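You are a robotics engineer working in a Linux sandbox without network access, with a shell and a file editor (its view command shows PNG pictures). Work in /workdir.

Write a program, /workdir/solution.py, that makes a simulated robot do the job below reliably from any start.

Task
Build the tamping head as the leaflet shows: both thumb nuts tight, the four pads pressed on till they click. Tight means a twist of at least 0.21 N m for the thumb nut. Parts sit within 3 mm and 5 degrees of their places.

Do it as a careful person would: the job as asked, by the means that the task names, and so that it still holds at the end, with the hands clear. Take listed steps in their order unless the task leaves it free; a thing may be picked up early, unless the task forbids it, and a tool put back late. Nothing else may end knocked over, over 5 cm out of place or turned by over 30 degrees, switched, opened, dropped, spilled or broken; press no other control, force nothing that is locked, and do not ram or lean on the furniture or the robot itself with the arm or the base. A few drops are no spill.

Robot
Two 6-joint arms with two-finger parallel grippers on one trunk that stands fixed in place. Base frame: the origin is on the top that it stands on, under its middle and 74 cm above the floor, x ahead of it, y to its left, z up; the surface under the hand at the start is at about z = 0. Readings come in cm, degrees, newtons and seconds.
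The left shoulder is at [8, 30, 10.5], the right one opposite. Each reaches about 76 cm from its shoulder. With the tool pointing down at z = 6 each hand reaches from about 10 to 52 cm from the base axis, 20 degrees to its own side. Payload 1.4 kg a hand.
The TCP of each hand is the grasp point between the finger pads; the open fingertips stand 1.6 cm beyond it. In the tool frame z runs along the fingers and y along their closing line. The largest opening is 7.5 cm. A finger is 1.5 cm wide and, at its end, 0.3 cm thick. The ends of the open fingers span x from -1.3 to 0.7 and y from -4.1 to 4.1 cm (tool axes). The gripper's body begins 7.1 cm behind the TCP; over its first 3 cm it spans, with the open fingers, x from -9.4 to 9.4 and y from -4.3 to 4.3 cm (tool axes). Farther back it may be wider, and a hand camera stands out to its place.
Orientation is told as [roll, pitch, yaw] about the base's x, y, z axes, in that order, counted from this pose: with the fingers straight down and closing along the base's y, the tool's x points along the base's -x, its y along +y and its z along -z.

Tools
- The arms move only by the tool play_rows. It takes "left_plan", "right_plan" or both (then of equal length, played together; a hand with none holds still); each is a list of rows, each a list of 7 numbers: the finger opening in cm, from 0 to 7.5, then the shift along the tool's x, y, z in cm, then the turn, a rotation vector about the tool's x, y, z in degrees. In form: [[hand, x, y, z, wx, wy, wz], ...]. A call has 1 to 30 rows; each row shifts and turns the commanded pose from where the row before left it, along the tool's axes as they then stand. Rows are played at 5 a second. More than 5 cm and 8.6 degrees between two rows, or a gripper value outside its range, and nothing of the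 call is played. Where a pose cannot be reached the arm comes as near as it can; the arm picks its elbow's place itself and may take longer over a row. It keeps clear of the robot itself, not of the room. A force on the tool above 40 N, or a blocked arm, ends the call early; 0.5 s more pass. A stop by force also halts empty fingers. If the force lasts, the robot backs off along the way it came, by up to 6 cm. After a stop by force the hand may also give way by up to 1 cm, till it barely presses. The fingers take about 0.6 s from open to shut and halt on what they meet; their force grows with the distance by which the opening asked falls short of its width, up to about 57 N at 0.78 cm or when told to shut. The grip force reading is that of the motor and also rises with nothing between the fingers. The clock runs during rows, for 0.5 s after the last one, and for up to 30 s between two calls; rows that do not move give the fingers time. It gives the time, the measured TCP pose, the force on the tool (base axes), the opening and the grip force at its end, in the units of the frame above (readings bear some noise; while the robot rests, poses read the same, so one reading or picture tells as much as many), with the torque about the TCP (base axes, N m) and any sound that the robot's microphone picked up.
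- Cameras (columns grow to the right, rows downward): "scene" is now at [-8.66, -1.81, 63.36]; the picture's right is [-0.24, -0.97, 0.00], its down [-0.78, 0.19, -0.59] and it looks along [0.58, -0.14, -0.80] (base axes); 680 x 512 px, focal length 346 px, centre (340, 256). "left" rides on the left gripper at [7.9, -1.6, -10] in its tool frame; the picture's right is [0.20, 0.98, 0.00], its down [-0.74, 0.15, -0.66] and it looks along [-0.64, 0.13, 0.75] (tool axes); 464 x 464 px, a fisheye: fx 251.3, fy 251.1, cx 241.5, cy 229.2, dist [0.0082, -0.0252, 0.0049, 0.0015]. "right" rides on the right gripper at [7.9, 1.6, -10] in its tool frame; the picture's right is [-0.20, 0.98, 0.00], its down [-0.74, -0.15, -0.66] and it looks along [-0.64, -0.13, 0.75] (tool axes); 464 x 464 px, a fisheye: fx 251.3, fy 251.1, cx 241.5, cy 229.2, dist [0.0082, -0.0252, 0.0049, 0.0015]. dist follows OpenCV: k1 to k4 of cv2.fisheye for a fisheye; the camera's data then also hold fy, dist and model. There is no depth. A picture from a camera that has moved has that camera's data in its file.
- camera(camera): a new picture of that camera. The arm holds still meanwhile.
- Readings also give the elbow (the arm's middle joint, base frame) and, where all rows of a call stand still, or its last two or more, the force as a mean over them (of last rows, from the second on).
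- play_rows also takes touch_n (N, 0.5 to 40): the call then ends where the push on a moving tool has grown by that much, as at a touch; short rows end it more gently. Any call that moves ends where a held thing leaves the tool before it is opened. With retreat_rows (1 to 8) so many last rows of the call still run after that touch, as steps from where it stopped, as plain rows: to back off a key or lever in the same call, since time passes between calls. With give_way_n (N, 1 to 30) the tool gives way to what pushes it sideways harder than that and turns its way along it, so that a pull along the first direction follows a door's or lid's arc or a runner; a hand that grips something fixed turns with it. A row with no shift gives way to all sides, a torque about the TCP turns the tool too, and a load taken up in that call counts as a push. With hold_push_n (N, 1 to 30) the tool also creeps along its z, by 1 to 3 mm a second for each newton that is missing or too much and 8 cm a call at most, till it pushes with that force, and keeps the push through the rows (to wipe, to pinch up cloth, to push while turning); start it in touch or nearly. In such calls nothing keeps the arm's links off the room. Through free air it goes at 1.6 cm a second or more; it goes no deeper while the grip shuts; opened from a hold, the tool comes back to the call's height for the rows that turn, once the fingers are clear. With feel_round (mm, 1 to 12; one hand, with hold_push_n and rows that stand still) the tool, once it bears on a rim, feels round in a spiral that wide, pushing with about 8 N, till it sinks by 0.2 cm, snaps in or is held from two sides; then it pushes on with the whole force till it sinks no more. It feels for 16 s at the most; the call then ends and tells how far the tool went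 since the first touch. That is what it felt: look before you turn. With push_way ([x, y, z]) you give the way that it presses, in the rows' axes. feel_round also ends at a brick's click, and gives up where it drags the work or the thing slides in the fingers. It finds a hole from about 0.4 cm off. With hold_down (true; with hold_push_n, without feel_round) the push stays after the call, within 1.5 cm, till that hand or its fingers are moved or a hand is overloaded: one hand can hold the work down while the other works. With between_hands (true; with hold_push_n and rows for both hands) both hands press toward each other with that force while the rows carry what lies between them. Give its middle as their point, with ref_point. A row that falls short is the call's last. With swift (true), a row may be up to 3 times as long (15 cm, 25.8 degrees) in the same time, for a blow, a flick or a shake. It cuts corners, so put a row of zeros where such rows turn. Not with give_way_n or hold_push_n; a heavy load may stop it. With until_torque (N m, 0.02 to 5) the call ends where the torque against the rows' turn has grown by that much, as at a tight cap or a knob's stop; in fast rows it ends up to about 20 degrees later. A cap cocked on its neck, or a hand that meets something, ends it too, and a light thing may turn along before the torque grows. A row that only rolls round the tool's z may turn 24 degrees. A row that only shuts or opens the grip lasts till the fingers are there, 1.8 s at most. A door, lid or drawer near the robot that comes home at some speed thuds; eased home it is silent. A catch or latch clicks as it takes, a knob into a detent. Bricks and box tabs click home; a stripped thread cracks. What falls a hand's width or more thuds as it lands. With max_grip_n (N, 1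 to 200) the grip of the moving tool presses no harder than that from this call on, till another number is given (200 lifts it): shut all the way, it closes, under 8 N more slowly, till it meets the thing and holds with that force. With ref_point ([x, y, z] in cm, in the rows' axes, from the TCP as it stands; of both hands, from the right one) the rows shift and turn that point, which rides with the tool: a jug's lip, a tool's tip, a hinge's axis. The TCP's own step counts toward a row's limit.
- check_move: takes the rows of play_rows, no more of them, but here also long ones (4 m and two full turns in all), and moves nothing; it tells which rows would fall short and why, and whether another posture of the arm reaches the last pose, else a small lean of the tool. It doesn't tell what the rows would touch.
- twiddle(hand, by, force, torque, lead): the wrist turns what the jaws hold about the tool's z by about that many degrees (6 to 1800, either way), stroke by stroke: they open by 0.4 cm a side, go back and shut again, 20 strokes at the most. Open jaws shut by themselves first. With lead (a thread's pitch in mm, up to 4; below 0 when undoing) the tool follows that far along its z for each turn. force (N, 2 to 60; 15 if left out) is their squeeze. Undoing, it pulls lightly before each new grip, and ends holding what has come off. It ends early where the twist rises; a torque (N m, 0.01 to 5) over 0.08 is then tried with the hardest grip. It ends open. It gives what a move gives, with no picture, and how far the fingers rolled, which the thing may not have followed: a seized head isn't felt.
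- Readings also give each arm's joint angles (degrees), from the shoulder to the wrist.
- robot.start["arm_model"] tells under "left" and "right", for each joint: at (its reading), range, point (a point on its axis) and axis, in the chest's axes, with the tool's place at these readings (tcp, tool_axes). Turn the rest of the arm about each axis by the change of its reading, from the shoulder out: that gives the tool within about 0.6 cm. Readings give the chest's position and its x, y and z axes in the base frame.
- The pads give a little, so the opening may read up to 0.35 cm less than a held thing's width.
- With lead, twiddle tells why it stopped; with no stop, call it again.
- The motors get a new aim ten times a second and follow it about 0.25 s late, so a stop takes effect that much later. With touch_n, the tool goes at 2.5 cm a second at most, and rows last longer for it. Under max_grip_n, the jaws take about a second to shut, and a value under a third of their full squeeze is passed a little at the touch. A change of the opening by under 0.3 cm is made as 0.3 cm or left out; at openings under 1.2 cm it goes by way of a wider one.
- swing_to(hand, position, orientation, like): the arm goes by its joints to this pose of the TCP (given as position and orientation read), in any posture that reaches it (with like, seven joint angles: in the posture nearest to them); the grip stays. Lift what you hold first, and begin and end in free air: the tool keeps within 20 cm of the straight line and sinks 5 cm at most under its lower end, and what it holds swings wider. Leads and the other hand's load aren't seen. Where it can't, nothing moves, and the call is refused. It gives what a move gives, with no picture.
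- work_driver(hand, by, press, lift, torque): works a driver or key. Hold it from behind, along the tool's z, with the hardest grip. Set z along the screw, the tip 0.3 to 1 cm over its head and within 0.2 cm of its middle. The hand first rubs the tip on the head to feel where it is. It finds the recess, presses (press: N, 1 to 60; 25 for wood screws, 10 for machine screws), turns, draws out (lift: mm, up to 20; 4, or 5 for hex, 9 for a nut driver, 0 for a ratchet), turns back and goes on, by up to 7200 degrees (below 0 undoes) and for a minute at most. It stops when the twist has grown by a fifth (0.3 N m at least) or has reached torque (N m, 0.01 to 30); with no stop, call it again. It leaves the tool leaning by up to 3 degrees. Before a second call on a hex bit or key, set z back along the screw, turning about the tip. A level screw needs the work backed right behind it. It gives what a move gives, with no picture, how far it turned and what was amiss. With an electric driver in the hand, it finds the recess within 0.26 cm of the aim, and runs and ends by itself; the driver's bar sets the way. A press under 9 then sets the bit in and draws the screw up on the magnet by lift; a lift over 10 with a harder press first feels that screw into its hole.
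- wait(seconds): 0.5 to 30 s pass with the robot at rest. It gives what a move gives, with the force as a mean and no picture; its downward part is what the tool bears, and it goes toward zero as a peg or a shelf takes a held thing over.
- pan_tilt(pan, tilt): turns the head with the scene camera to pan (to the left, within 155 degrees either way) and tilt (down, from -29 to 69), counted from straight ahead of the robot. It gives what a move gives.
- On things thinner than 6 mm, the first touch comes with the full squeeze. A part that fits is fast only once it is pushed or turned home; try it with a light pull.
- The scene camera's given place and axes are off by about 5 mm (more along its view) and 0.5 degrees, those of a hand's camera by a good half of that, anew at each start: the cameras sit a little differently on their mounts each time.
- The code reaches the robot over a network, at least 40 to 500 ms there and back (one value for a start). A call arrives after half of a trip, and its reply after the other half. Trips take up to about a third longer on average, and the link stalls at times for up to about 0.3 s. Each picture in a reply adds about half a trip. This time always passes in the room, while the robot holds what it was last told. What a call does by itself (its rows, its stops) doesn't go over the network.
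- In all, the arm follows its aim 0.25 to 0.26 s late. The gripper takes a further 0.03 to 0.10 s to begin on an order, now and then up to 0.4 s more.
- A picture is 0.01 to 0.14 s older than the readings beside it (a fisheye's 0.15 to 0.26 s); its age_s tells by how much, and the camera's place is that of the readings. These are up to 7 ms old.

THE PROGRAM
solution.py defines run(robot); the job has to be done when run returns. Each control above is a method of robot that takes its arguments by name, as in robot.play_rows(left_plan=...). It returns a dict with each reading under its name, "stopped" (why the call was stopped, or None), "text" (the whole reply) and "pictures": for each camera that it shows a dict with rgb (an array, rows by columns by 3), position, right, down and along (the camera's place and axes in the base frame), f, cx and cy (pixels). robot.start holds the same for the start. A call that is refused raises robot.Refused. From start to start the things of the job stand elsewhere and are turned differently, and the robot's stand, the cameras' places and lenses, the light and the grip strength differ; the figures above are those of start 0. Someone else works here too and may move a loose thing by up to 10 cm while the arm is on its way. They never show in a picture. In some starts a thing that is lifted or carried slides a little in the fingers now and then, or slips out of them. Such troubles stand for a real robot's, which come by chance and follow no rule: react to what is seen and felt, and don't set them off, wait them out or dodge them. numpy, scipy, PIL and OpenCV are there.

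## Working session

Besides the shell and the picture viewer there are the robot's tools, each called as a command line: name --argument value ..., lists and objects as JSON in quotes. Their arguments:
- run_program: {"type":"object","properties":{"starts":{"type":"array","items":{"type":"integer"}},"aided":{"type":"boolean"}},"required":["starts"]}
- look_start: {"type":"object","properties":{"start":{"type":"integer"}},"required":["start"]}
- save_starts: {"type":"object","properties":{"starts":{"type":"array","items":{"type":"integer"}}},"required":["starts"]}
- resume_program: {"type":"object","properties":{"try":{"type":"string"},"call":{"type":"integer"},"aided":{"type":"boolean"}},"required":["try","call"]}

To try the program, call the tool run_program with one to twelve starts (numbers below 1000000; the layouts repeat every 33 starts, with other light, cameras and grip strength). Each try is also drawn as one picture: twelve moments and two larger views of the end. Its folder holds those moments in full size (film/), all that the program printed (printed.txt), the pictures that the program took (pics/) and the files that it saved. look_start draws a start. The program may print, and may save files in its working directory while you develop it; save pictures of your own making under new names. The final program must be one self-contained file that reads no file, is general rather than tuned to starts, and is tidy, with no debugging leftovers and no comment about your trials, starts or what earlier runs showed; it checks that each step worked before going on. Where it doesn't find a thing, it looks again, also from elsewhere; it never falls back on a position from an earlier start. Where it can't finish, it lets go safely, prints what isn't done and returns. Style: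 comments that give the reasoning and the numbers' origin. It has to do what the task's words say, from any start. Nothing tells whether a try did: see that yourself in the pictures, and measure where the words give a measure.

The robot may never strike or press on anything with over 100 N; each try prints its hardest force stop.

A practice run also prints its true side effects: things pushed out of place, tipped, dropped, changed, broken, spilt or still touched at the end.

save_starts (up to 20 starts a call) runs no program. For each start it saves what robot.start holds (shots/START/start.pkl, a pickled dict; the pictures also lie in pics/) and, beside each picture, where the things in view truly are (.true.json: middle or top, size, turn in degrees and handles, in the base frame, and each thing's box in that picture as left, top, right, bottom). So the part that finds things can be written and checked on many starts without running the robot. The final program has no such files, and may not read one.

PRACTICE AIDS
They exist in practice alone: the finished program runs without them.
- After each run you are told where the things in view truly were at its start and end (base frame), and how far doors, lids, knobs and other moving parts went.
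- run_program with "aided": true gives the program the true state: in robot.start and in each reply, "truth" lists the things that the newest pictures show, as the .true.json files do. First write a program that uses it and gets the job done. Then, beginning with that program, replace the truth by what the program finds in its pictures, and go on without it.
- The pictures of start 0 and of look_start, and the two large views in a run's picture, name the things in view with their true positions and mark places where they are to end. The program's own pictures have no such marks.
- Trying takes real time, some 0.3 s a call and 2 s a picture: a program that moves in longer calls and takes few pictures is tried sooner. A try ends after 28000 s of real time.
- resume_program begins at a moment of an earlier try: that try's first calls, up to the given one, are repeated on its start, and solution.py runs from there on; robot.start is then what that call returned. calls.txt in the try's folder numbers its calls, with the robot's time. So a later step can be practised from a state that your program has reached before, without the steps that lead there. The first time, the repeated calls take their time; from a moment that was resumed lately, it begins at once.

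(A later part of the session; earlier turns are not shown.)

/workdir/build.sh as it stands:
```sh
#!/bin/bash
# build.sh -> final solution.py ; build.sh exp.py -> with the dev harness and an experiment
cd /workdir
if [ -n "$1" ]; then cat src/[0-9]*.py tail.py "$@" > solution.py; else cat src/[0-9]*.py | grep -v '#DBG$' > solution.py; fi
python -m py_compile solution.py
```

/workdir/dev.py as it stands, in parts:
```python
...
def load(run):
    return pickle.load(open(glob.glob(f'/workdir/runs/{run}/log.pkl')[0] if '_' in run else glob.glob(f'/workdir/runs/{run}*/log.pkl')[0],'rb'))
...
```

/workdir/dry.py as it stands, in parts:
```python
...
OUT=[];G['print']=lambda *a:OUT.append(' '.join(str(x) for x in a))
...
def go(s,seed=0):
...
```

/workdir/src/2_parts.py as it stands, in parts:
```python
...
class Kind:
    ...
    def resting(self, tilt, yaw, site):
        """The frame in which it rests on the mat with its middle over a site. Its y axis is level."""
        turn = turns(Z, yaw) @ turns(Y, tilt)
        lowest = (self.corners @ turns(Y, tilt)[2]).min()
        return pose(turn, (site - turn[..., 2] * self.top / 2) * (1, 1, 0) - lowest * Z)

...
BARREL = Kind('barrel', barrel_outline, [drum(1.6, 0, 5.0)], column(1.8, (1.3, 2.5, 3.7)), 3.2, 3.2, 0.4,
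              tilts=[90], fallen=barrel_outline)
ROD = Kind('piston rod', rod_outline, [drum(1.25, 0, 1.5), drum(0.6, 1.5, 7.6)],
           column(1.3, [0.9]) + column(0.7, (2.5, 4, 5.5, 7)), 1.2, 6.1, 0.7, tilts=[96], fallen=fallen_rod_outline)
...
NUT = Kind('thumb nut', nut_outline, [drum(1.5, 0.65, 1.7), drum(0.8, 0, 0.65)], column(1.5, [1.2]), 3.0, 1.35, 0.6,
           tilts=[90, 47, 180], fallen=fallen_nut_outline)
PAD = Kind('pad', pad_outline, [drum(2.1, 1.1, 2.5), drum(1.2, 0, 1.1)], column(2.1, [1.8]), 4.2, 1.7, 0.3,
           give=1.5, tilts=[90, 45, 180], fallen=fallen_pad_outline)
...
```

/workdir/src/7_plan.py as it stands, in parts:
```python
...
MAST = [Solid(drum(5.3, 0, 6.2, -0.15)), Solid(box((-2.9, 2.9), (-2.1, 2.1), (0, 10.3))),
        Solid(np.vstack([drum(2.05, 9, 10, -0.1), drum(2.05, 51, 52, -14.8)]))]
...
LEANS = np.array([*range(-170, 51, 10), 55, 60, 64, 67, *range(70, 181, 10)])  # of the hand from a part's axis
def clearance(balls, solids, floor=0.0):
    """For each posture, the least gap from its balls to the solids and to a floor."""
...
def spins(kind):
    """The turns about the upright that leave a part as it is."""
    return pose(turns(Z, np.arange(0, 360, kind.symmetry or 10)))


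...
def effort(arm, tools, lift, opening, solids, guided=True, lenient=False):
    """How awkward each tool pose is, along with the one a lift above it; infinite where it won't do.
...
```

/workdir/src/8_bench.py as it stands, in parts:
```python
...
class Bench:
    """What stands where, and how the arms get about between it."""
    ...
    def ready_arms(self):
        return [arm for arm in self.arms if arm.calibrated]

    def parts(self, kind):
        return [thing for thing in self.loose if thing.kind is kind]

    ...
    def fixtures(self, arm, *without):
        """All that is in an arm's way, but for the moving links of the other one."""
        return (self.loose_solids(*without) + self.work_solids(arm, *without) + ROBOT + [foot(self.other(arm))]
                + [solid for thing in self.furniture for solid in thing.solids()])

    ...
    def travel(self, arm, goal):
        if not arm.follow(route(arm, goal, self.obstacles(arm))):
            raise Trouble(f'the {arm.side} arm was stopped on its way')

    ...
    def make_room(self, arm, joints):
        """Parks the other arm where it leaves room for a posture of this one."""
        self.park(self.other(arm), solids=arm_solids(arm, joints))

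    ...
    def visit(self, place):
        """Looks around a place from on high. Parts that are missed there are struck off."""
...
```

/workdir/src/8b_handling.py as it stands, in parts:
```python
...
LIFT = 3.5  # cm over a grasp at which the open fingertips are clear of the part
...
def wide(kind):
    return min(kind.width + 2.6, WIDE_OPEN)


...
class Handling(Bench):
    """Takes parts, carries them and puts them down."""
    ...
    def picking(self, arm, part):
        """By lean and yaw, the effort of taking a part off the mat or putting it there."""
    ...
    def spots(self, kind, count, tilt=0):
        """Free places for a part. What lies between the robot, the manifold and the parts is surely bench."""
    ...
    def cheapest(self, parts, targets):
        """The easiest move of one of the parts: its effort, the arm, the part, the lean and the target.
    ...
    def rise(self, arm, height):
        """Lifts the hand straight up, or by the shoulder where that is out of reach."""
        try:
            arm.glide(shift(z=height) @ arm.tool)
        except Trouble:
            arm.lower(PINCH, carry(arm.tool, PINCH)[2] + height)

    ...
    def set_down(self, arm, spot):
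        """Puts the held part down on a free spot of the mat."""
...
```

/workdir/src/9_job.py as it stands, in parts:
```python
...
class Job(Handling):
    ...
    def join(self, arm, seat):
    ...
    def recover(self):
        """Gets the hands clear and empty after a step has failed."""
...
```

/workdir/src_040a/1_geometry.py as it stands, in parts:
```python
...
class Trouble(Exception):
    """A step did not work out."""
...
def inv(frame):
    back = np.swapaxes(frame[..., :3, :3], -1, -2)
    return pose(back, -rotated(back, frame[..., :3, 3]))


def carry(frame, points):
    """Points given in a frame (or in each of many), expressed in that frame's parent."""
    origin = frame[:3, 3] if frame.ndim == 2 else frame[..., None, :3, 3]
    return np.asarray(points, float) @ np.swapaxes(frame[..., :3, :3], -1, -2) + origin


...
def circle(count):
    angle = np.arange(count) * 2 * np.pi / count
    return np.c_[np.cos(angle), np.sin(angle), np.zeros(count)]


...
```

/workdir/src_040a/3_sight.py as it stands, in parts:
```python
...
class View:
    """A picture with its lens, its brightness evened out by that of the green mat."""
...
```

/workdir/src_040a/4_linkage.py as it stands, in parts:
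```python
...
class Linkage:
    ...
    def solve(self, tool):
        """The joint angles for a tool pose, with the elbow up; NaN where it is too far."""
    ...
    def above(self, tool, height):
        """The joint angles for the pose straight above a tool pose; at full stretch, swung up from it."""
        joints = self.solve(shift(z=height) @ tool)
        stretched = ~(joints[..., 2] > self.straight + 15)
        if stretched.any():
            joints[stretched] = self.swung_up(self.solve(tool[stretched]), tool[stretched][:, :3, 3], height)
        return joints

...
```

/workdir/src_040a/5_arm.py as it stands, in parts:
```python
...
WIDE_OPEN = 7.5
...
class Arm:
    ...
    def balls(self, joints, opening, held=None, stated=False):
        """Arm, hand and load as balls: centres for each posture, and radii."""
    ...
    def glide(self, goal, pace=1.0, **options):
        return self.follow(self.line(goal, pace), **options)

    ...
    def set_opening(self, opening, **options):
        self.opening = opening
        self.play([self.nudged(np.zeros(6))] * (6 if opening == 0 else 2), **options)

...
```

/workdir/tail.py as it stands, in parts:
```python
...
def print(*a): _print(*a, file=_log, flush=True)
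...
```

```bash
cd /workdir && cat src/9_job.py; cat tail.py; cat dry.py; cat e8.py
```

```text
# ---------------------------------------------------------------------------- the job

# The seats on the manifold, in the leaflet's order.
SEATS = {kind: [shift(x, 0, z) for x in xs] for kind, xs, z in [
    (BARREL, PORTS, DECK), (ROD, PORTS, SPIGOT_TOP), (PLATE, [0], BARREL_TOP), (NUT, STUDS, PLATE_TOP),
    (PAD, PORTS, ROD_TOP - SOCKET)]}
THREAD = 0.125  # cm for each turn (M8)
NUT_START = 0.75  # how high over the plate a nut comes to rest on its stud, unturned
NUT_PINCH = 1.2
NUT_OPENING = 4.5
STROKE_STEP = 8  # degrees
# The twist as read, in N m: 0.21 are asked for, and the wrist's friction adds 0.08. A weak grip may slip
# before TIGHT is reached; then FIRM has to do.
TIGHT = 0.36
FIRM = 0.31


class Job(Handling):

    def vacant(self, kind):
        taken = [thing.place[0] for thing in self.fitted if thing.kind is kind]
        return [seat for seat in SEATS[kind] if seat[0, 3] not in taken]

    def fit(self, kind, left):
        """Fits a part of this kind, so that so many of its seats are left."""
        for _ in range(6):
            if len(self.vacant(kind)) <= left:
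                mark(self, '%s%d' % (kind.name[-3:], left))  #DBG
                return
            if self.mislaid or not self.parts(kind):
                self.search(kind)
            self.calibrate_arms()
            arm, part, lean, target = self.plan(kind, self.vacant(kind))
            self.pick(arm, part, lean)
            if isinstance(target, Thing):
                self.attempt = arm, lean, target.place
                self.set_down(arm, target)
            else:
                self.attempt = arm, lean, carry(arm.manifold, target[:3, 3])
                self.join(arm, target)
        raise Trouble(f'a {kind.name} does not get within reach of its place')

    def join(self, arm, seat):
        kind, misses, arm.clicked = arm.held.kind, [], False
        for _ in range(4):
            goal = self.enter(arm, self.bring(arm, seat), misses)
            if goal is None:
                continue
            if kind is NUT or (self.press if kind is PAD else self.sink)(arm, goal):
                break
            self.rise(arm, ENTRY[kind] + HOVER - self.height(arm, goal))
            if kind is PAD:  # the push has tilted it in the fingers, so it has to be taken anew
                raise Trouble('a pad does not click')
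        else:
            raise Trouble(f'a {kind.name} does not go home')
        part = Thing(kind, shift(z=NUT_START * (kind is NUT)) @ seat)
        self.let_go(arm)
        self.fitted.append(part)
        self.confirm(arm, part)

    def confirm(self, arm, part):
        """Checks that a fitted part is on its seat, from here or else from farther off."""
        if self.inspect(arm, part):
            return
        around = carry(arm.manifold, part.place + part.kind.top * Z) + 7 * circle(4)
        for joints in lookouts(arm, around, self.obstacles(arm), 3, (14, 24)):
            self.travel(arm, joints)
            if self.inspect(arm, part):
                return
        self.fitted.remove(part)
        self.mislaid = True
        raise Trouble(f'a {part.kind.name} has not stayed in its place')

    def inspect(self, arm, part):
        """Whether a fitted part is seen in its place; against the bright manifold it may seem 0.5 cm off."""
        view = arm.look()
        seen = self.sight_work(arm, view)
        frame = (arm.manifold if seen is None else seen) @ part.frame
        view.blockers = arm.in_the_way() + self.work_solids(arm, part)
        fit = view.find(frame, part.kind.outline, deviations(0.2, 0.2, 0.3, 2, 2, 1))
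        print('  inspect', seen is not None, to_step(inv(frame) @ fit.frame), '%.2f %d' % (fit.share, fit.count))  #DBG
        return fit.good(0.45, 12) and length(fit.frame[:3, 3] - frame[:3, 3]) < 0.75

    def press(self, arm, goal):
        """Presses the held pad down ever harder. Tells whether it clicked."""
        for force in (6, 12, 18, 24, 28, 32):
            if arm.clicked:
                break
            command = arm.bearing(carry(arm.tool, arm.held.place), -force * Z)
            arm.steady(list(np.linspace(arm.command, command, 4)[1:]), free=False)
            print('  press', force, to_step(inv(goal) @ arm.tool @ arm.held.frame), arm.reply[arm.side + '_contact_force'])  #DBG
        return arm.clicked

    # ---- the nuts

    def stroke(self, nut):
        """An arm and its tool poses, in the nut's frame, for the longest clockwise stroke. The wrist's
        last axis passes beside the fingers, so the whole arm has to circle the stud."""
        leans = np.arange(-10, 41, 10)
        heights = NUT_PINCH + np.maximum(leans, 0) / 80  # a leaning finger's front corner dips towards the plate
        pinches = pose(turns(Y, -leans) @ DOWN, np.outer(heights, Z)) @ shift(0, 0, -PINCH[2])
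        tools = pose(turns(Z, -np.arange(0, 720, STROKE_STEP))) @ pinches[:, None]
        best = (0,)
        for arm in self.ready_arms():
            frame = arm.manifold @ shift(nut.place[0], 0, PLATE_TOP)
            costs = effort(arm, frame @ tools, NUT_START + 1.6, NUT_OPENING, self.fixtures(arm, nut))
            costs += self.wariness(arm, carry(arm.manifold, nut.place))[np.searchsorted(LEANS, leans), None]
            joints = arm.linkage.solve(frame @ tools)
            for lean, cost, row, postures in zip(leans, costs, tools, joints):
                smooth = np.isfinite(cost[:-1] + cost[1:]) & (np.nan_to_num(abs(np.diff(postures, axis=0))).max(1) < 20)
                for first in range(360 // STROKE_STEP):
                    count = np.argmin(np.r_[smooth[first:first + 27], False])
                    if count > 2:
                        merit = count / (1 + abs(lean) / 80 + cost[first:first + count + 1].mean() / 20)
                        best = max(best, (merit, arm, lean, row[first:first + count + 1]), key=lambda entry: entry[0])
        if not best[0]:
            raise Trouble('no arm can turn a thumb nut')
        print('stroke', best[1].side, best[2], STROKE_STEP * (len(best[3]) - 1), '%.1f' % best[0])  #DBG
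        _, arm, lean, tools = best
        self.attempt = arm, np.searchsorted(LEANS, lean), carry(arm.manifold, nut.place)
        return arm, tools

    def reach_nut(self, nut):
        """Brings open fingers over a nut. Returns the arm and the tool poses of its stroke."""
        arm, tools = self.stroke(nut)
        hover = arm.linkage.solve(shift(z=1.6) @ arm.manifold @ nut.frame @ tools[0])
        self.make_room(arm, hover)
        arm.opening = NUT_OPENING
        self.travel(arm, hover)
        arm.anchor()
        if not self.inspect(arm, nut):
            raise Trouble('a thumb nut is not to be seen on its stud')
        arm.settle(arm.manifold @ nut.frame @ tools[0], PINCH, 0.8, 0.2)
        return arm, tools

    def grip_nut(self, arm, nut, tools, force):
        """Centres the fingers on a nut and shuts them. Returns the postures of the stroke."""
        tools = arm.manifold @ nut.frame @ tools
        pinch = carry(tools[0], PINCH)
        if length((carry(arm.tool, PINCH) - pinch)[:2]) > 0.25:
            arm.settle(tools[0], PINCH, 0, 0.15)
        for _ in range(2):
            if abs(carry(arm.tool, PINCH)[2] - pinch[2]) > 0.22:
                arm.lower(PINCH, pinch[2])
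        e = to_step(inv(tools[0]) @ arm.tool)[:3]  #DBG
        arm.set_opening(0, max_grip_n=force)
        print('  grip', force, e, arm.gap, self.robot.n)  #DBG
        if not NUT.fills(arm.gap):
            raise Trouble('the fingers did not close on a thumb nut')
        return arm.linkage.solve(tools)

    def release_nut(self, arm, nut, tools, path):
        """Opens the fingers and takes them back to the start of the stroke. Returns how far they had got."""
        steps = np.argmin(length(path - arm.joints))
        print('    turned', steps * STROKE_STEP, to_step(inv(arm.linkage.place(path[steps])) @ arm.tool)[:3], arm.reply[arm.side + '_wrist_torque'][2], arm.reply['stopped'])  #DBG
        nut.frame[2, 3] = max(nut.place[2] - THREAD * steps * STROKE_STEP / 360, PLATE_TOP)
        if not NUT.fills(arm.gap):
            raise Trouble('the fingers slipped off a thumb nut')
        arm.relax()
        arm.set_opening(NUT_OPENING)
        arm.follow(arm.linkage.solve(arm.manifold @ nut.frame @ tools[steps::-1]))
        return steps * STROKE_STEP

    def twist_on(self, arm, nut, tools):
        """Turns the gripped nut on in small steps, each by what the wrist's twist still lacks. Returns the
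        twist that it stands, as a mean of four readings, since they scatter by 0.04 N m."""
        angle, twists = 0, [0, 0, 0]
        while len(twists) < 19 and np.mean(twists[-4:]) <= TIGHT and angle < STROKE_STEP * (len(tools) - 2):
            angle += np.clip((TIGHT + 0.1 - twists[-1]) / STIFFNESS[5], 0, 2.2)
            arm.play(arm.lead([arm.linkage.solve(arm.manifold @ nut.frame @ pose((0, 0, -angle)) @ tools[0])]) * 3)
            twists.append(arm.reply[arm.side + '_wrist_torque'][2])
        print('    twist %.1f' % angle, np.array(twists[3:]), '%.1f' % to_step(inv(arm.manifold @ nut.frame) @ arm.tool @ inv(tools[0]))[5], arm.reply[arm.side + '_gripper_force'])  #DBG
        return np.mean(twists[-4:])

    def screw(self, nut, gap=-np.inf):
        """Turns a nut down till it is tight or, counting the turns, till a gap is left between it and the
        plate. Returns the angle that it went."""
        arm, tools = self.reach_nut(nut)
        total, stops, tight = 0, 0, False
        while total < 9 * 360 and stops < 6:
            steps = int(min((nut.place[2] - PLATE_TOP - gap) / THREAD * 360 / STROKE_STEP, len(tools) - 1))
            if tight or steps < 2:
                self.rise(arm, 2.0)
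                self.inspect(arm, nut), self.inspect(arm, next(thing for thing in self.fitted if thing.kind is PLATE))  #DBG
                return total
            # This grip slips before the thread could strip.
            path = self.grip_nut(arm, nut, tools[:steps + 1], 35)
            free = arm.play(arm.lead(path[1:]), until_torque=0.25)
            angle = self.release_nut(arm, nut, tools, path)
            stops += not free or angle == 0
            if not free:
                path = self.grip_nut(arm, nut, tools, 200)
                tight = self.twist_on(arm, nut, tools) > (TIGHT if stops < 3 else FIRM)
                angle += self.release_nut(arm, nut, tools, path)
            total += angle
            if tight:
                nut.frame[2, 3] = PLATE_TOP
        raise Trouble('a thumb nut does not get tight')

    def fasten(self):
        """The studs stand outside the barrels, so a nut that is run home alone levers the plate's other
        end up. So the first nut stops just short; then they are tightened in turn, till one no longer gives."""
        first, second = (thing for thing in self.fitted if thing.kind is NUT)
        self.persist(self.screw, first, 0.04)
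        for number, nut in enumerate([second, first] * 3):
            if self.persist(self.screw, nut) < 45 and number > 1:
                mark(self, 'tight')  #DBG
                return
        raise Trouble('the thumb nuts keep coming loose')

    # ---- the whole

    def recover(self):
        """Gets the hands clear and empty after a step has failed."""
        if self.attempt:
            self.setbacks.append(self.attempt)
        self.attempt = None
        for arm in self.arms:
            if arm.held and not arm.held.kind.fills(arm.gap):
                arm.held, self.mislaid = None, True
            if not arm.held and arm.opening == 0:
                arm.relax()
                arm.set_opening(min(arm.gap + 1.5, WIDE_OPEN))
            for _ in range(4):
                centres, radii = arm.balls(arm.joints, arm.gap, arm.held)
                if clearance((centres, radii), self.loose_solids() + self.work_solids(arm)) < 1.2:
                    self.rise(arm, 1.5)
            if arm.held:
                self.set_down(arm, self.handiest(arm))

    def handiest(self, arm):
        """The easiest spot for the held part, upright if that can be."""
        kind = arm.held.kind
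        spots = [spot for tilt in kind.tilts[:2] for spot in self.spots(kind, 40, tilt)]
        return min(spots, key=lambda spot: spot.tilt + effort(
            arm, spot.frame @ spins(kind) @ inv(arm.held.frame), LIFT, narrow(kind), self.fixtures(arm), False).min())

    def persist(self, step, *arguments):
        """Does a step; when it fails, puts things right and takes it up again."""
        for number in itertools.count():
            try:
                if number:
                    self.recover()
                result, self.attempt = step(*arguments), None
                return result
            except Trouble as trouble:
                print('TROUBLE', trouble, self.robot.n, traceback.format_exc().split('\n')[-5].strip()[-40:])  #DBG
                mark(self, 'trouble%d' % self.robot.n)  #DBG
                if number == 7:
                    raise
                print(f'Trying again, as {trouble}.')

    def calibrate_arms(self):
        if not self.ready_arms():
            for arm in self.arms:
                self.calibrate(arm)
        if not self.ready_arms():
            self.find_manifold()
            raise Trouble("the hands' cameras do not make out the manifold")

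    def get_ready(self):
        for arm in self.arms:
            arm.anchor()
        self.survey()
        for arm in self.arms:
            if not arm.calibrated:
                self.calibrate(arm)
        mark(self, 'ready')  #DBG

    def fit_all(self, kind):
        for left in reversed(range(len(SEATS[kind]))):
            self.persist(self.fit, kind, left)

    def withdraw(self):
        """Puts down what is still in a hand and gets both hands clear."""
        self.recover()
        for arm in self.arms:
            self.park(arm)


def run(robot):
    job = Job(robot)
    steps = [('looking the bench over', job.persist, job.get_ready),
             ('fitting the barrels', job.fit_all, BARREL),
             ('fitting the piston rods', job.fit_all, ROD),
             ('fitting the guide plate', job.fit_all, PLATE),
             ('starting the thumb nuts', job.fit_all, NUT),
             ('tightening the thumb nuts', job.fasten),
             ('pressing the pads on', job.fit_all, PAD)]
    for number, (_, step, *arguments) in enumerate(steps):
        try:
            step(*arguments)
        except Trouble as trouble:
            print(f"Giving up, as {trouble}. Not done: {', '.join(name for name, *_ in steps[number:])}.")
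            break
    else:
        print('The tamping head is built.')
    try:
        job.persist(job.withdraw)
    except Trouble as trouble:
        print(f'The hands could not be withdrawn, as {trouble}.')
    mark(job, 'end')  #DBG


# ======== development harness
import pickle, time, traceback
np.set_printoptions(precision=2, suppress=True, linewidth=170)
LOG = dict(calls=[], views=[], marks={})
KINDS = {k.name: k for k,_ in CUES}
_print = print; _log = open('log.txt', 'w')
def print(*a): _print(*a, file=_log, flush=True)
class Rec:
    def __init__(s, robot): s._r = robot; s.n = 0; s.start = robot.start; s.Refused = robot.Refused
    def __getattr__(s, k):
        f = getattr(s._r, k)
        def g(**kw):
            try: r = f(**kw)
            except s.Refused as e: s.n += 1; print('  #%d %s REFUSED' % (s.n, k), str(e)[:200]); raise
            s.n += 1
            if s.n > 2200: raise RuntimeError('too many calls')
            if r.get('heard'): print('  #%d heard' % s.n, r['heard'])
            if k == 'camera' and 'truth' in r: LOG.setdefault('truth', {})[s.n] = r['truth']
            LOG['calls'].append((s.n, k, kw, {a: b for a, b in r.items() if a not in ('pictures', 'truth')}))
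            if k == 'camera': s.pic = r['pictures'][kw['camera']]
            if k == 'camera' and kw['camera'] == 'scene': LOG.setdefault('scenes', []).append((s.n, s.pic))
            odd = [l for l in r['text'].split('\n') if l and l.split(':')[0] not in r and 'allow a turn' not in l]
            if odd and k != 'camera': print('  #%d %s' % (s.n, k), ' | '.join(odd)[:420])
            return r
        return g
_look = SeeingArm.look
def look(self, *a, **k):
    v = _look(self, *a, **k)
    v.rec = dict(n=self.robot.n, side=self.side, pic=self.robot.pic, tool=self.tool, mount=self.mount, gap=self.gap, fits=[],
                 manifold=self.manifold, held=self.held and (self.held.kind.name, self.held.frame))
    LOG['views'].append(v.rec); return v
SeeingArm.look = look
_find = View.find
def find(self, expected, outline, spread):
    f = _find(self, expected, outline, spread)
    if hasattr(self, 'rec'):
        e = self.visible(f.frame, outline); p, n = self.drawn(f.frame, e)
        ok = np.zeros(0, bool)
        if len(e):
            q, st = self.edges_near(p, n, e[:, 9:], 2); ok = (st > 1) & (abs(((q - p) * n).sum(1)) < 1)
        self.rec['fits'].append(dict(name=outline.__name__, camera=self.frame, expected=expected, spread=spread, frame=f.frame, cov=f.covariance, share=f.share, count=f.count, px=p, ok=ok,
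                                     blockers=[(b.corners, b.planes) for b in self.blockers]))
    return f
View.find = find
def th(t): return t and (t.kind.name, t.frame.copy(), t.doubt)
def mark(job, name):
    LOG['marks'][name] = dict(n=job.robot.n, start=job.robot.start, stood=list(job.stood), loose=[th(t) for t in job.loose], fitted=[th(t) for t in job.fitted], furniture=[th(t) for t in job.furniture],
        arms=[dict(state=a.state.copy(), spread=a.spread.copy(), manifold=a.manifold, calibrated=a.calibrated, opening=a.opening, command=a.command, reading=a.reading, gap=a.gap, habit=a.habit, held=th(a.held)) for a in job.arms])
    print('MARK', name, 'call', job.robot.n)
def restore(robot, folder, name):
    m = pickle.load(open('/workdir/runs/%s/log.pkl' % folder, 'rb'))['marks'][name]
    robot.resumed = robot.start; robot.start = m['start']; robot.n = m['n']; job = Job(robot); T = lambda t: t and Thing(KINDS[t[0]], *t[1:])
    job.loose, job.fitted, job.furniture = [T(t) for t in m['loose']], [T(t) for t in m['fitted']], [T(t) for t in m['furniture'] if isinstance(t, tuple)]
    for a, d in zip(job.arms, m['arms']):
        a.state[:] = d.pop('state'); d['held'] = T(d['held']); a.__dict__.update(d); a.linkage = a.stated.moved(a.footing(a.errors)); a.reply = robot.resumed
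    job.stood = m['stood']
    return job
main = run
def run(robot):
    robot = Rec(robot); t = time.time()
    end = 'ok'
    try: main(robot)
    except Exception as e: print(traceback.format_exc()[-1500:]); end = repr(e)[:100]
    _print(end, 'last', list(LOG['marks'])[-2:], 'troubles', sum(k.startswith('trou') for k in LOG['marks']), 'real %.0f' % (time.time() - t))
    pickle.dump(LOG, open('log.pkl', 'wb'))

def start_number(robot, among):
    for s in among:
        st = pickle.load(open('/workdir/shots/%d/start.pkl' % s, 'rb'))
        a, b = (cv2.resize(np.asarray(x['pictures']['scene']['rgb'], np.float32), (68, 51), interpolation=cv2.INTER_AREA) for x in (st, robot.start))
        if abs(a - b).mean() < 2: return s
"""dry run of the planner on true layouts with a perfect robot: python dry.py 0 1 2"""
from dev import *
import sys,traceback
import dev
G=vars(dev)
G.update(BAND=np.zeros(6),BAND_GROWTH=0,SAG=np.zeros(6),SLACK=np.zeros(6),mark=lambda *a:0,traceback=traceback)
for k in PARTS: k.weight=0
OUT=[];G['print']=lambda *a:OUT.append(' '.join(str(x) for x in a))
FURN=pickle.load(open('furn2.pkl','rb'))
def play(self,commands,**o):
    job=self.job;path=[self.command]
    for c in commands: path+=list(np.linspace(path[-1],np.clip(c,*self.linkage.limits),int(abs(c-path[-1]).max()/2)+2)[1:])
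    job.rows+=len(commands);self.command=self.reading=path[-1]
    self.gap=self.opening or (self.held.kind.width if self.held else job.target.width)-.12
    J=np.array(path)+self.errors[:6];ign=job.part if not self.held else None
    if self.opening>0 or self.held:
        solids=[so for t in job.loose if t is not job.part for so in t.solids()]+ROBOT+[so for t in job.furniture for so in t.solids()]+arm_solids(job.other(self),job.other(self).joints)
        g=clearance(self.balls(J,self.gap,self.held),solids,-9).min()
        if g<-.05: OUT.append('HIT %.2f %s'%(g,[f.name for f in traceback.extract_stack()[-7:-1]]))
    self.clicked=True;self.reply={'text':'click','stopped':None,self.side+'_wrist_torque':[0,0,.5],self.side+'_contact_force':0,self.side+'_gripper_force':0};job.robot.n+=1;return 'until_torque' not in o
Arm.play=play;Arm.anchor=lambda s:0
Arm.steady=lambda s,c,free=True,**o:s.play(c)
SeeingArm.look=lambda s:None;SeeingArm.sight_fingers=lambda s,v:True
Bench.sight_work=lambda s,a,v:a.manifold;Bench.refine=lambda *a:True;Bench.look_around=lambda *a:[]
Handling.sight_held=lambda *a:True;Handling.aim=lambda s,a:a.manifold;Job.inspect=lambda *a:True
_pick=Handling.pick
def pick(s,a,p,l): s.target=p.kind;s.part=p;return _pick(s,a,p,l)
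Handling.pick=pick
def survey(s):
    for a in s.arms: s.park(a,None)
    if s.arms[0].manifold is not None: return
    T,F=FURN[s.s];K={k.name:k for k,_ in CUES};s.furniture=[Thing(K[k],f) for k,f in F];T=[Thing(K[k],f) for k,f in T]
    for a in s.arms: a.manifold=[t for t in T if t.kind is MANIFOLD][0].frame
    s.loose=[t for t in T if t.kind is not MANIFOLD]
Bench.survey=survey
def go(s,seed=0):
    OUT.clear();r=Fake();r.start=S(s);r.n=0;job=Job(r);job.s=s;job.rows=0;job.part=None;t=time.time();rng=np.random.default_rng(s+100*seed)
    for a in job.arms: a.job=job;a.errors[:6]=rng.normal(0,[.35,.4,.4,2.2,1.2,2.5]);a.linkage=a.stated.moved(a.footing(a.errors))
    end='ok'
    try:
        job.persist(job.get_ready)
        for kind in (BARREL,ROD,PLATE,NUT): job.fit_all(kind)
        job.target=NUT
        for n in job.fitted[-2:]:
            n.frame[2,3]=PLATE_TOP;job.persist(job.screw,n)
        job.fit_all(PAD)
        job.withdraw()
    except Trouble as e: end='FAIL '+str(e)
    open('v/dry%d.txt'%s,'w').write('\n'.join(OUT))
    pl=[l.split() for l in OUT if l.startswith('plan')];co=[float([x for x in l if x[0].isdigit()][0]) for l in pl]
    sys.stdout.write('%d %s plans %d max %.0f strokes %s rows %d %.0fs %s\n'%(s,end,len(pl),max(co+[0]),[l.split()[3] for l in OUT if l.startswith('stroke')],job.rows,time.time()-t,list(dict.fromkeys(l[:55].split(' ~')[0] for l in OUT if l.startswith(('HIT','Trying'))))[:3]));sys.stdout.flush()
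    return job
if __name__=='__main__':
    for s in sys.argv[1:]: go(*map(int,s.split(':')))
whole = main
def topple(job, kind, rng):
    arm, part, lean, _ = job.cheapest(job.parts(kind), [(a, LEAN_COST, None) for a in job.ready_arms()])[1:]
    job.pick(arm, part, lean)
    R = kind.solids[0].corners[:, 0].max(); opts = []
    others = np.array([t.place for t in job.loose + job.fallen] + list(carry(arm.manifold, box(range(-15, 16, 5), [0], [0]))))
    yaw = rng.uniform(0, 360)
    for spot in job.spots(kind, 150):
        room_ = length(others - spot.place).min()
        for turn in (0, 180, 90, 270):
            frame = spot.frame @ pose((0, 0, yaw + turn)) @ pose((0, 48, 0), (0, 0, {BARREL: 1.5, ROD: 1.25, NUT: 1.0, PAD: 1.3}[kind]))
            tools = frame @ spins(kind) @ inv(arm.held.frame); tools = tools[abs(tools[:, 2, 1]) < .1]
            c = effort(arm, tools, LIFT, wide(kind), job.fixtures(arm), False, True)
            opts.append((c.min() + max(13 - room_, 0) * 3 + (turn > 0) * 2 + (spot.place[0] < 18) * 4, tools[c.argmin()], spot))
    c, tool, spot = min(opts, key=lambda o: o[0]); print('topple', kind.name, c, spot.place)
    job.make_room(arm, arm.linkage.solve(tool))
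    job.travel(arm, arm.linkage.above(tool, LIFT)); arm.glide(tool, .5)
    arm.set_opening(WIDE_OPEN); arm.held = None
    job.rise(arm, 4); job.fallen.append(spot)
    for joints in lookouts(arm, spot.place + 7 * circle(4), job.obstacles(arm), 4, (14, 24)):
        job.travel(arm, joints); v = arm.look(); v.rec['fallen'] = (kind.name, spot.place)
def main(robot):
    s = start_number(robot, (0, 7, 20, 29))
    if s is None: return whole(robot)
    job = Job(robot); job.get_ready(); job.fallen = []; rng = np.random.default_rng(s)
    for kind in BARREL, ROD, NUT, PAD:
        for _ in range(3):
            try: topple(job, kind, rng); break
            except Trouble as t:
                print('TROUBLE', t); job.recover()
                if job.mislaid: job.survey()
    for arm in job.arms: job.park(arm)
    for pan, tilt in SURVEY[0][1]: job.head_view(pan, tilt)
    LOG['fallen'] = [th(t) for t in job.fallen]
    mark(job, 'fallen')
```

```bash
cd /workdir && cat dev.py && (time python dry.py 3 13 &  time python dry.py 14 18; wait)
```

```text
import glob,pickle,json,time
for _f in sorted(glob.glob('/workdir/src/[0-9]*.py')): exec(compile(open(_f).read(),_f,'exec'))
from PIL import Image
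np.set_printoptions(precision=2,suppress=True,linewidth=170)
def save(a,f): Image.fromarray(np.clip(a,0,255).astype(np.uint8)).save(f)
def crop(v,items,size=300,span=None,dots=True):
    """items: list of (frame,outline); zoomed crop with the samples drawn"""
    D=[(v.visible(f,o),*v.drawn(f,v.visible(f,o))) for f,o in items];P=np.vstack([d[1] for d in D])
    if not len(P): return np.zeros((size,size,3),np.uint8)
    c=(P.min(0)+P.max(0))/2;span=span or (P.max(0)-P.min(0)).max()*1.25+8;k=size/span
    A=np.array([[k,0,size/2-k*c[0]],[0,k,size/2-k*c[1]]]);im=np.clip(cv2.warpAffine(v.image,A,(size,size),flags=cv2.INTER_CUBIC),0,255).astype(np.uint8)
    for e,p,n in D:
        if not len(e) or not dots: continue
        f,st=v.edges_near(p,n,e[:,9:],2);ok=(st>1)&(abs(((f-p)*n).sum(1))<1)
        for q,o in zip(p,ok): cv2.circle(im,tuple(np.int32((q@A[:,:2].T+A[:,2])*16)),16,(0,255,0) if o else (255,0,0),-1,cv2.LINE_AA,4)
    return im
def sheet(ims,cols,f='v/a.png'):
    ims=list(ims)+[ims[0]*0]*(-len(ims)%cols);save(np.vstack([np.hstack(ims[i:i+cols]) for i in range(0,len(ims),cols)]),f)
KN={'cylinder barrel':BARREL,'piston rod':ROD,'tamping pad':PAD,'thumb nut':NUT,'guide plate':PLATE,'air manifold':MANIFOLD}

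def truth(s):
    T={}
    for c in('scene','left','right'):
        for t in json.load(open(f'/workdir/shots/{s}/pics/000_{c}.true.json'))['things']:
            if t['name'] in KN: T[tuple(t['centre'])]=Thing(KN[t['name']],pose((0,0,t['yaw']),(*t['centre'][:2],0)))
    return list(T.values())
def load(run):
    return pickle.load(open(glob.glob(f'/workdir/runs/{run}/log.pkl')[0] if '_' in run else glob.glob(f'/workdir/runs/{run}*/log.pkl')[0],'rb'))
def asview(r,k=-1):
    v=View(r['pic']);f=r['fits'][k] if r['fits'] else None
    v.frame=f['camera'] if f else r['tool']@r['mount']
    if f: v.blockers=[Solid(*b) for b in f['blockers']]
    return v
def show(r,ks=None,size=300,span=None,dots=True):
    """a recorded view with its recorded fits; ks: which fits to zoom on (None: whole picture)"""
    im=View(r['pic']).image;F=r['fits'] if ks is None else [r['fits'][k] for k in ks]
    P=np.vstack([f['px'] for f in F]+[np.zeros((0,2))])
    if ks is None or not len(P): c=np.array([232,232.]);span=464
    else: c=(P.min(0)+P.max(0))/2;span=span or (P.max(0)-P.min(0)).max()*1.3+10
    k=size/span;A=np.array([[k,0,size/2-k*c[0]],[0,k,size/2-k*c[1]]]);im=np.clip(cv2.warpAffine(im,A,(size,size),flags=cv2.INTER_CUBIC),0,255).astype(np.uint8)
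    for f in F if dots else []:
        for q,o in zip(f['px'],f['ok']): cv2.circle(im,tuple(np.int32((q@A[:,:2].T+A[:,2])*16)),14,(0,255,0) if o else (255,0,0),-1,cv2.LINE_AA,4)
    cv2.putText(im,str(r['n']),(2,12),0,.4,(255,255,0));return im
def lags(L,start=None):
    """per play_rows call: side, n, commands (all rows), reading before, reading after, reply"""
    start=start or list(L['marks'].values())[0]['start'];out=[];K={h:Linkage(start,h) for h in('left','right')};C={};Q={}
    rd=lambda r,h:pose(Rotation.from_euler('xyz',r[h+'_orientation'],degrees=True).as_matrix()@DOWN,r[h+'_position'])
    for n,k,kw,r in L['calls']:
        if k=='swing_to': h=kw['hand'];C[h]=pose(Rotation.from_euler('xyz',kw['orientation'],degrees=True).as_matrix()@DOWN,kw['position']);Q[h]=K[h].solve(rd(r,h))
        if k=='play_rows':
            h='left' if 'left_plan' in kw else 'right';cs=[]
            if h not in C: continue
            for row in kw[h+'_plan']: C[h]=C[h]@to_pose(np.array(row[1:]));cs.append(C[h])
            q=K[h].solve(rd(r,h));out.append(dict(h=h,n=n,c=K[h].solve(np.array(cs)),q0=Q[h],q=q,r=r,K=K[h]));Q[h]=q
            if 'now the measured' in r['text']: C[h]=rd(r,h)
    return out
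def plot(x,y,c=None,ylim=None,title='',size=(230,260),xlim=None):
    W,H=size;im=np.full((H,W,3),255,np.uint8);x=np.asarray(x,float);y=np.asarray(y,float);xl=xlim or (x.min(),x.max()+1e-6);yl=ylim or (y.min(),y.max()+1e-6)
    fx=lambda a:int(8+(a-xl[0])/(xl[1]-xl[0])*(W-16));fy=lambda a:int(H-14-(a-yl[0])/(yl[1]-yl[0])*(H-28))
    for g in np.arange(np.ceil(yl[0]*2),yl[1]*2+.01)/2 if yl[1]-yl[0]<6 else np.linspace(*yl,5): cv2.line(im,(0,fy(g)),(W,fy(g)),(150,)*3 if g==0 else (225,)*3)
    for i in range(len(x)): cv2.circle(im,(fx(x[i]),fy(y[i])),2,c[i] if c else (0,0,0),-1)
    cv2.putText(im,f'{title} y{yl[0]:.1f}..{yl[1]:.1f}',(2,11),0,.38,(0,0,0));cv2.putText(im,f'x {xl[0]:.2f}..{xl[1]:.2f}',(2,H-3),0,.38,(0,0,0));im[:,-1]=0;return im
def lagrows(L,start,m=None):
    """(side,n,joint,direction,lag,load) for joints that ended a call moving"""
    K={h:Linkage(start,h) for h in('left','right')};out=[]
    rd=lambda r,h:pose(Rotation.from_euler('xyz',r[h+'_orientation'],degrees=True).as_matrix()@DOWN,r[h+'_position'])
    C={h:K[h].place(a['command']) for h,a in zip(('left','right'),m['arms'])} if m else {};Q={h:a['reading'] for h,a in zip(('left','right'),m['arms'])} if m else {}
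    for n,k,kw,r in L['calls']:
        if k=='swing_to': h=kw['hand'];C[h]=pose(Rotation.from_euler('xyz',kw['orientation'],degrees=True).as_matrix()@DOWN,kw['position']);Q[h]=K[h].solve(rd(r,h))
        if k!='play_rows': continue
        h='left' if 'left_plan' in kw else 'right'
        if h not in C: continue
        cs=[C[h]]
        for row in kw[h+'_plan']: C[h]=C[h]@to_pose(np.array(row[1:]));cs.append(C[h])
        cs=K[h].solve(np.array(cs));q=K[h].solve(rd(r,h))
        if 'now the measured' in r['text']: C[h]=rd(r,h)
        elif 'out of reach' not in r['text']:
            for j in range(6):
                d=np.diff(cs[:,j]);d=d[:-4] if j==1 and len(d)>4 else d;d=d[abs(d)>.02]
                if len(d) and abs(q[j]-Q[h][j])>.5 and (np.sign(d[-3:])==np.sign(q[j]-Q[h][j])).all(): out.append((h=='right',n,j,np.sign(d[-1]),cs[-1,j]-q[j],K[h].loads(q)[j],abs(d[-1]),len(cs)-1))
        Q[h]=q
    return np.array(out,float)
def trace(L,st,m,h,lo,hi):
    K=Linkage(st,h);a=m['arms'][h=='right'] if m else None;C=K.place(a['command']) if m else None;Q=a['reading'] if m else None
    rd=lambda r:pose(Rotation.from_euler('xyz',r[h+'_orientation'],degrees=True).as_matrix()@DOWN,r[h+'_position'])
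    for n,k,kw,r in L['calls']:
        if k=='swing_to' and kw['hand']==h: C=pose(Rotation.from_euler('xyz',kw['orientation'],degrees=True).as_matrix()@DOWN,kw['position']);Q=K.solve(rd(r))
        if k!='play_rows' or h+'_plan' not in kw: continue
        c0=K.solve(C)
        for row in kw[h+'_plan']: C=C@to_pose(np.array(row[1:]))
        q=K.solve(rd(r));c=K.solve(C)
        if lo<=n<=hi: print(n,len(kw[h+'_plan']),'dc',c-c0,'dq',q-Q,'lag',c-q)
        Q=q
        if 'now the measured' in r['text']: C=rd(r)
S=lambda s:pickle.load(open(f'/workdir/shots/{s}/start.pkl','rb'))
class Fake: pass
def offline(folder,name):
    """the job as it was at a mark, without a robot"""
    m=load(folder)['marks'][name];r=Fake();r.start=m['start'];job=Job(r);K={k.name:k for k,_ in CUES};T=lambda t:t and Thing(K[t[0]],*t[1:])
    job.loose,job.fitted,job.furniture=[T(t) for t in m['loose']],[T(t) for t in m['fitted']],[T(t) for t in m['furniture'] if isinstance(t,tuple)]
    for a,d in zip(job.arms,m['arms']): a.state[:]=d.pop('state');d['held']=T(d['held']);a.__dict__.update(d);a.linkage=a.stated.moved(a.footing(a.errors))
    return job
3 ok plans 15 max 8 strokes ['216', '152'] rows 2740 62s ["HIT -0.21 ['pick', 'pick', 'rise', 'glide', 'follow', '", "HIT -0.21 ['fit', 'join', 'bring', 'travel', 'follow', "]
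14 ok plans 18 max 11 strokes ['216', '136'] rows 3034 92s ["HIT -0.60 ['persist', 'fit', 'set_down', 'glide', 'foll", "HIT -0.60 ['fit_all', 'persist', 'fit', 'set_down', 'le", "HIT -0.60 ['set_down', 'let_go', 'rise', 'glide', 'foll"]
13 ok plans 16 max 8 strokes ['184', '136'] rows 2746 72s []
18 ok plans 17 max 10 strokes ['208', '136'] rows 2758 46s []
real	2m14.341s
user	2m18.636s
sys	0m0.877s

real	2m18.704s
user	4m30.394s
sys	0m1.551s
```

```bash
cd /workdir && cat > dryf.py <<'EOF'
"""dry run with fallen parts: python dryf.py layout:seed"""
import dry
from dry import *
_survey=dry.survey
def survey2(s):
    first=s.arms[0].manifold is None
    _survey(s)
    if not first: return
    rng=np.random.default_rng(SEED+s.s*7)
    for kind in BARREL,ROD,NUT,PAD:
        p=s.parts(kind)[rng.integers(len(s.parts(kind)))]
        tilt=kind.tilts[1+rng.integers(len(kind.tilts)-1)]
        for _ in range(50):
            f=kind.resting(tilt,rng.uniform(0,360),p.site+np.r_[rng.normal(0,1.5,2),0])
            if clearance((carry(f,kind.balls[:,:3]),kind.balls[:,3]),s.fixtures(s.arms[0],p),-9)>.3: break
        p.frame=f;OUT.append('FALLEN %s %s %s'%(kind.name,tilt,p.site))
Bench.survey=survey2
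Bench.visit=lambda *a:0
for a in sys.argv[1:]:
    s,SEED=map(int,a.split(':'));go(s,SEED)
    print('\n'.join('   '+l for l in OUT if l.startswith(('FALLEN','Trying')) or (l.startswith('plan') and ('array' in l or ') ' in l))),flush=True)
EOF
(time python dryf.py 0:1 7:1 &  time python dryf.py 20:1 29:1; wait)
```

```text
0 ok plans 21 max 12 strokes ['216', '184'] rows 3482 142s []
   FALLEN barrel 90 [25.2  18.15  0.  ]
   FALLEN piston rod 96 [20.57 13.89  0.  ]
   FALLEN thumb nut 47 [ 39.34 -32.76   0.  ]
   FALLEN pad 45 [ 23.86 -38.72   0.  ]
   plan barrel 7.2 left [25.2  18.15] 90 64 (array([42.,  0.]), 0)
   plan piston rod 6.5 left [59.8 10.8] 0 64 (array([24.,  2.]), 0)
   plan piston rod 12.2 left [20.57 13.89] 96 -110 (array([20., 26.]), 96)
   plan piston rod 6.8 left [20. 26.] 96 64 (array([24.,  2.]), 0)
   plan thumb nut 11.9 right [ 39.34 -32.76] 47 -30 (array([ 20., -18.]), 0)
   plan pad 5.3 right [ 23.86 -38.72] 45 -20 (array([ 20., -14.]), 0)
20 ok plans 21 max 18 strokes ['216', '216'] rows 3296 145s []
   FALLEN barrel 90 [31.67 31.    0.  ]
   FALLEN piston rod 96 [31.58 25.57  0.  ]
   FALLEN thumb nut 90 [45.4  -1.12  0.  ]
   FALLEN pad 45 [ 33.05 -27.77   0.  ]
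   plan barrel 10.8 left [31.67 31.  ] 90 110 (array([18., -2.]), 90)
   plan barrel 5.7 right [18. -2.] 90 -40 (array([ 18., -16.]), 0)
   plan piston rod 9.6 left [31.58 25.57] 96 -50 (array([ 14., -14.]), 0)
   plan thumb nut 17.5 left [45.4  -1.12] 90 -80 (array([20.,  2.]), 90)
   plan thumb nut 9.7 left [20.  2.] 90 -40 (array([20., 26.]), 0)
   plan pad 5.3 right [ 33.05 -27.77] 45 40 (array([22., -2.]), 0)
7 ok plans 20 max 11 strokes ['216', '136'] rows 3049 114s []
   FALLEN barrel 90 [52.2  24.52  0.  ]
   FALLEN piston rod 96 [50.91 10.    0.  ]
   FALLEN thumb nut 47 [ 40.27 -36.91   0.  ]
   FALLEN pad 45 [ 13.06 -23.01   0.  ]
   plan barrel 10.7 left [52.2  24.52] 90 100 (array([22., 28.]), 90)
   plan barrel 5.4 left [22. 28.] 90 60 (array([48., 22.]), 0)
   plan piston rod 7.8 left [50.91 10.  ] 96 70 (array([30.,  2.]), 0)
   plan thumb nut 10.5 right [ 40.27 -36.91] 47 -40 (array([ 22., -24.]), 0)
   plan pad 6.7 right [ 13.06 -23.01] 45 20 (array([ 34., -40.]), 0)
29 ok plans 22 max 17 strokes ['216', '216'] rows 3441 139s []
   FALLEN barrel 90 [44.17  5.14  0.  ]
   FALLEN piston rod 96 [32.74 26.97  0.  ]
   FALLEN thumb nut 90 [ 8.07 -0.87  0.  ]
   FALLEN pad 90 [15.26 -8.62  0.  ]
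   plan barrel 6.6 right [44.17  5.14] 90 64 (array([42., 22.]), 0)
   plan piston rod 12.5 left [32.74 26.97] 96 90 (array([18., 38.]), 96)
   plan piston rod 7.4 left [18. 38.] 96 70 (array([42., 36.]), 0)
   plan thumb nut 16.7 left [ 8.07 -0.87] 90 70 (array([20., 26.]), 90)
   plan thumb nut 9.5 left [20. 26.] 90 50 (array([ 22., -16.]), 0)
   plan pad 10.8 right [15.26 -8.62] 90 100 (array([20.,  0.]), 90)
   plan pad 5.9 left [20. -0.] 90 -40 (array([18., 22.]), 0)
real	4m16.095s
user	4m14.764s
sys	0m0.837s

real	4m44.626s
user	8m55.198s
sys	0m1.744s
```

```bash
cd /workdir && cat > e9.py <<'EOF'
# drops one part of each kind on purpose (tilted, in place), or turns it over; then the real job goes on
whole = main
_pick = Handling.pick
TODO = {}
def drop(job, arm, part, rng):
    kind = part.kind; opts = []
    sites = [part.site + d for d in [0 * X] + list(3 * circle(6))] + [s.site for s in job.spots(kind, 12)]
    yaw0 = rng.uniform(0, 360)
    for k, site in enumerate(sites):
        for turn in range(0, 360, 30):
            frame = kind.resting(50, yaw0 + turn, site); frame[2, 3] += .5
            if clearance((carry(frame, kind.balls[:, :3]), kind.balls[:, 3]), job.fixtures(arm), -9) < 1.5: continue
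            tools = frame @ spins(kind) @ inv(arm.held.frame); tools = tools[abs(tools[:, 2, 1]) < .1]
            if not len(tools): continue
            c = effort(arm, tools, LIFT, wide(kind), job.fixtures(arm), False, True)
            opts.append((min(c.min(), 99) / 3 + (k > 0) + 4 * (k > 6) + turn / 200, tools[c.argmin()], site))
    c, tool, site = min(opts, key=lambda o: o[0]); print('TEST drop', kind.name, '%.1f' % c, site, job.robot.n)
    if c > 30: return
    job.make_room(arm, arm.linkage.solve(tool))
    job.travel(arm, arm.linkage.above(tool, LIFT)); arm.glide(tool, .5)
    job.stood.append(site)
    arm.set_opening(WIDE_OPEN); job.rise(arm, 3)
    raise Trouble('TEST drop')
def pick(job, arm, part, lean):
    _pick(job, arm, part, lean)
    if TODO.get(part.kind) == 'drop':
        TODO[part.kind] = None; drop(job, arm, part, RNG)
Handling.pick = pick
def flip(job, kind):
    part = None
    for tilt in 90, 180:
        parts = [part] if part else job.parts(kind)
        targets = [(a, job.picking(a, s).min(1), s) for s in job.spots(kind, 150 if tilt == 90 else 60, tilt) for a in job.ready_arms()]
        c, arm, part, lean, spot = job.cheapest(parts, targets); print('TEST flip', kind.name, tilt, '%.1f' % c, arm.side, LEANS[lean], spot.site, job.robot.n)
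        if c == np.inf: break
        _pick(job, arm, part, lean); job.set_down(arm, spot); part = job.loose[-1]
        job.visit(part.site); print('TEST rests', part.tilt, part in job.loose)
        if part not in job.loose: break
    job.mislaid = True
_fit_all = Job.fit_all
def fit_all(job, kind):
    if TODO.get(kind) == 'flip':
        TODO[kind] = None
        try: flip(job, kind)
        except Trouble as t: print('TEST flip failed', t); job.recover(); job.mislaid = True
    _fit_all(job, kind)
Job.fit_all = fit_all
def main(robot):
    global RNG
    RNG = np.random.default_rng(int(abs(robot.start['left_position'][0]) * 1000))
    TODO.update({BARREL: 'drop', ROD: 'drop', NUT: RNG.choice(['drop', 'flip']), PAD: RNG.choice(['drop', 'flip'])})
    print('TEST', list(TODO.values()))
    whole(robot)
EOF
./build.sh e9.py && echo ok && cp -r src src_040; python - <<'EOF'
from dev import *
import glob
# offline: false lying-part hits in recorded surveys at the lowest threshold
for f in sorted(glob.glob('runs/039_start*'))[:12]:
    L=load(f.split('/')[1]);m=L['marks']['ready'];sc=[(n,p) for n,p in L['scenes'] if n<=m['n']]
    S_=[]
    for n,p in sc:
        v=View(p);v.blockers=MAST;S_+=spot(v,[BARREL,ROD],(35,0),65)
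    print(f[-7:],len(sc),[(t.kind.name[:3],round(float(s),2),t.site[:2].round().tolist()) for s,t in S_ if t.tilt and s>.38][:6])
EOF
```

```text
ok
start37 3 [('bar', 0.73, [24.0, 26.0]), ('bar', 0.73, [24.0, 27.0]), ('bar', 0.73, [51.0, 32.0]), ('bar', 0.73, [40.0, 52.0]), ('bar', 0.72, [43.0, 57.0]), ('bar', 0.72, [39.0, 48.0])]
start39 3 [('bar', 0.73, [21.0, 3.0]), ('bar', 0.73, [22.0, 16.0]), ('bar', 0.73, [28.0, 12.0]), ('bar', 0.73, [10.0, 16.0]), ('pis', 0.71, [48.0, -2.0]), ('bar', 0.73, [21.0, 16.0])]
start43 3 [('bar', 0.73, [28.0, 34.0]), ('bar', 0.73, [49.0, 30.0]), ('bar', 0.72, [10.0, -6.0]), ('bar', 0.72, [15.0, -2.0]), ('pis', 0.7, [52.0, -3.0]), ('pis', 0.63, [46.0, -2.0])]
start44 3 [('bar', 0.73, [43.0, 11.0]), ('bar', 0.73, [44.0, 11.0]), ('bar', 0.73, [23.0, 14.0]), ('bar', 0.73, [48.0, 55.0]), ('bar', 0.73, [34.0, 39.0]), ('pis', 0.63, [28.0, 44.0])]
start45 3 [('bar', 0.73, [24.0, 36.0]), ('bar', 0.73, [24.0, 36.0]), ('bar', 0.73, [22.0, 48.0]), ('bar', 0.73, [23.0, 48.0]), ('bar', 0.72, [13.0, 10.0]), ('bar', 0.71, [34.0, 34.0])]
start49 5 [('bar', 0.73, [23.0, 34.0]), ('bar', 0.73, [24.0, 34.0]), ('bar', 0.73, [24.0, 34.0]), ('bar', 0.73, [28.0, 48.0]), ('bar', 0.73, [45.0, 18.0]), ('bar', 0.72, [10.0, 0.0])]
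start51 3 [('bar', 0.73, [24.0, 1.0]), ('bar', 0.73, [27.0, 47.0]), ('bar', 0.73, [28.0, 48.0]), ('bar', 0.73, [32.0, 6.0]), ('bar', 0.73, [32.0, 7.0]), ('bar', 0.73, [43.0, 52.0])]
start52 3 [('bar', 0.73, [20.0, 8.0]), ('bar', 0.73, [22.0, 16.0]), ('bar', 0.73, [23.0, 17.0]), ('bar', 0.73, [31.0, 28.0]), ('bar', 0.73, [14.0, -12.0]), ('pis', 0.46, [46.0, -33.0])]
start54 3 [('bar', 0.73, [21.0, 26.0]), ('bar', 0.73, [22.0, 27.0]), ('bar', 0.73, [42.0, 21.0]), ('pis', 0.73, [41.0, -2.0]), ('bar', 0.73, [45.0, 21.0]), ('bar', 0.72, [49.0, 22.0])]
start56 3 [('bar', 0.73, [48.0, 34.0]), ('bar', 0.73, [58.0, 34.0]), ('bar', 0.72, [67.0, 40.0]), ('bar', 0.72, [25.0, 28.0]), ('pis', 0.69, [48.0, 2.0]), ('pis', 0.57, [44.0, -2.0])]
start58 3 [('bar', 0.73, [45.0, 26.0]), ('bar', 0.73, [48.0, 42.0]), ('bar', 0.73, [62.0, 10.0]), ('bar', 0.73, [67.0, 42.0]), ('bar', 0.73, [61.0, 10.0]), ('bar', 0.72, [42.0, 24.0])]
start59 7 [('bar', 0.73, [44.0, 4.0]), ('bar', 0.73, [34.0, 14.0]), ('bar', 0.72, [7.0, 10.0]), ('bar', 0.72, [16.0, -7.0]), ('pis', 0.48, [30.0, -7.0]), ('bar', 0.73, [45.0, 4.0])]
```

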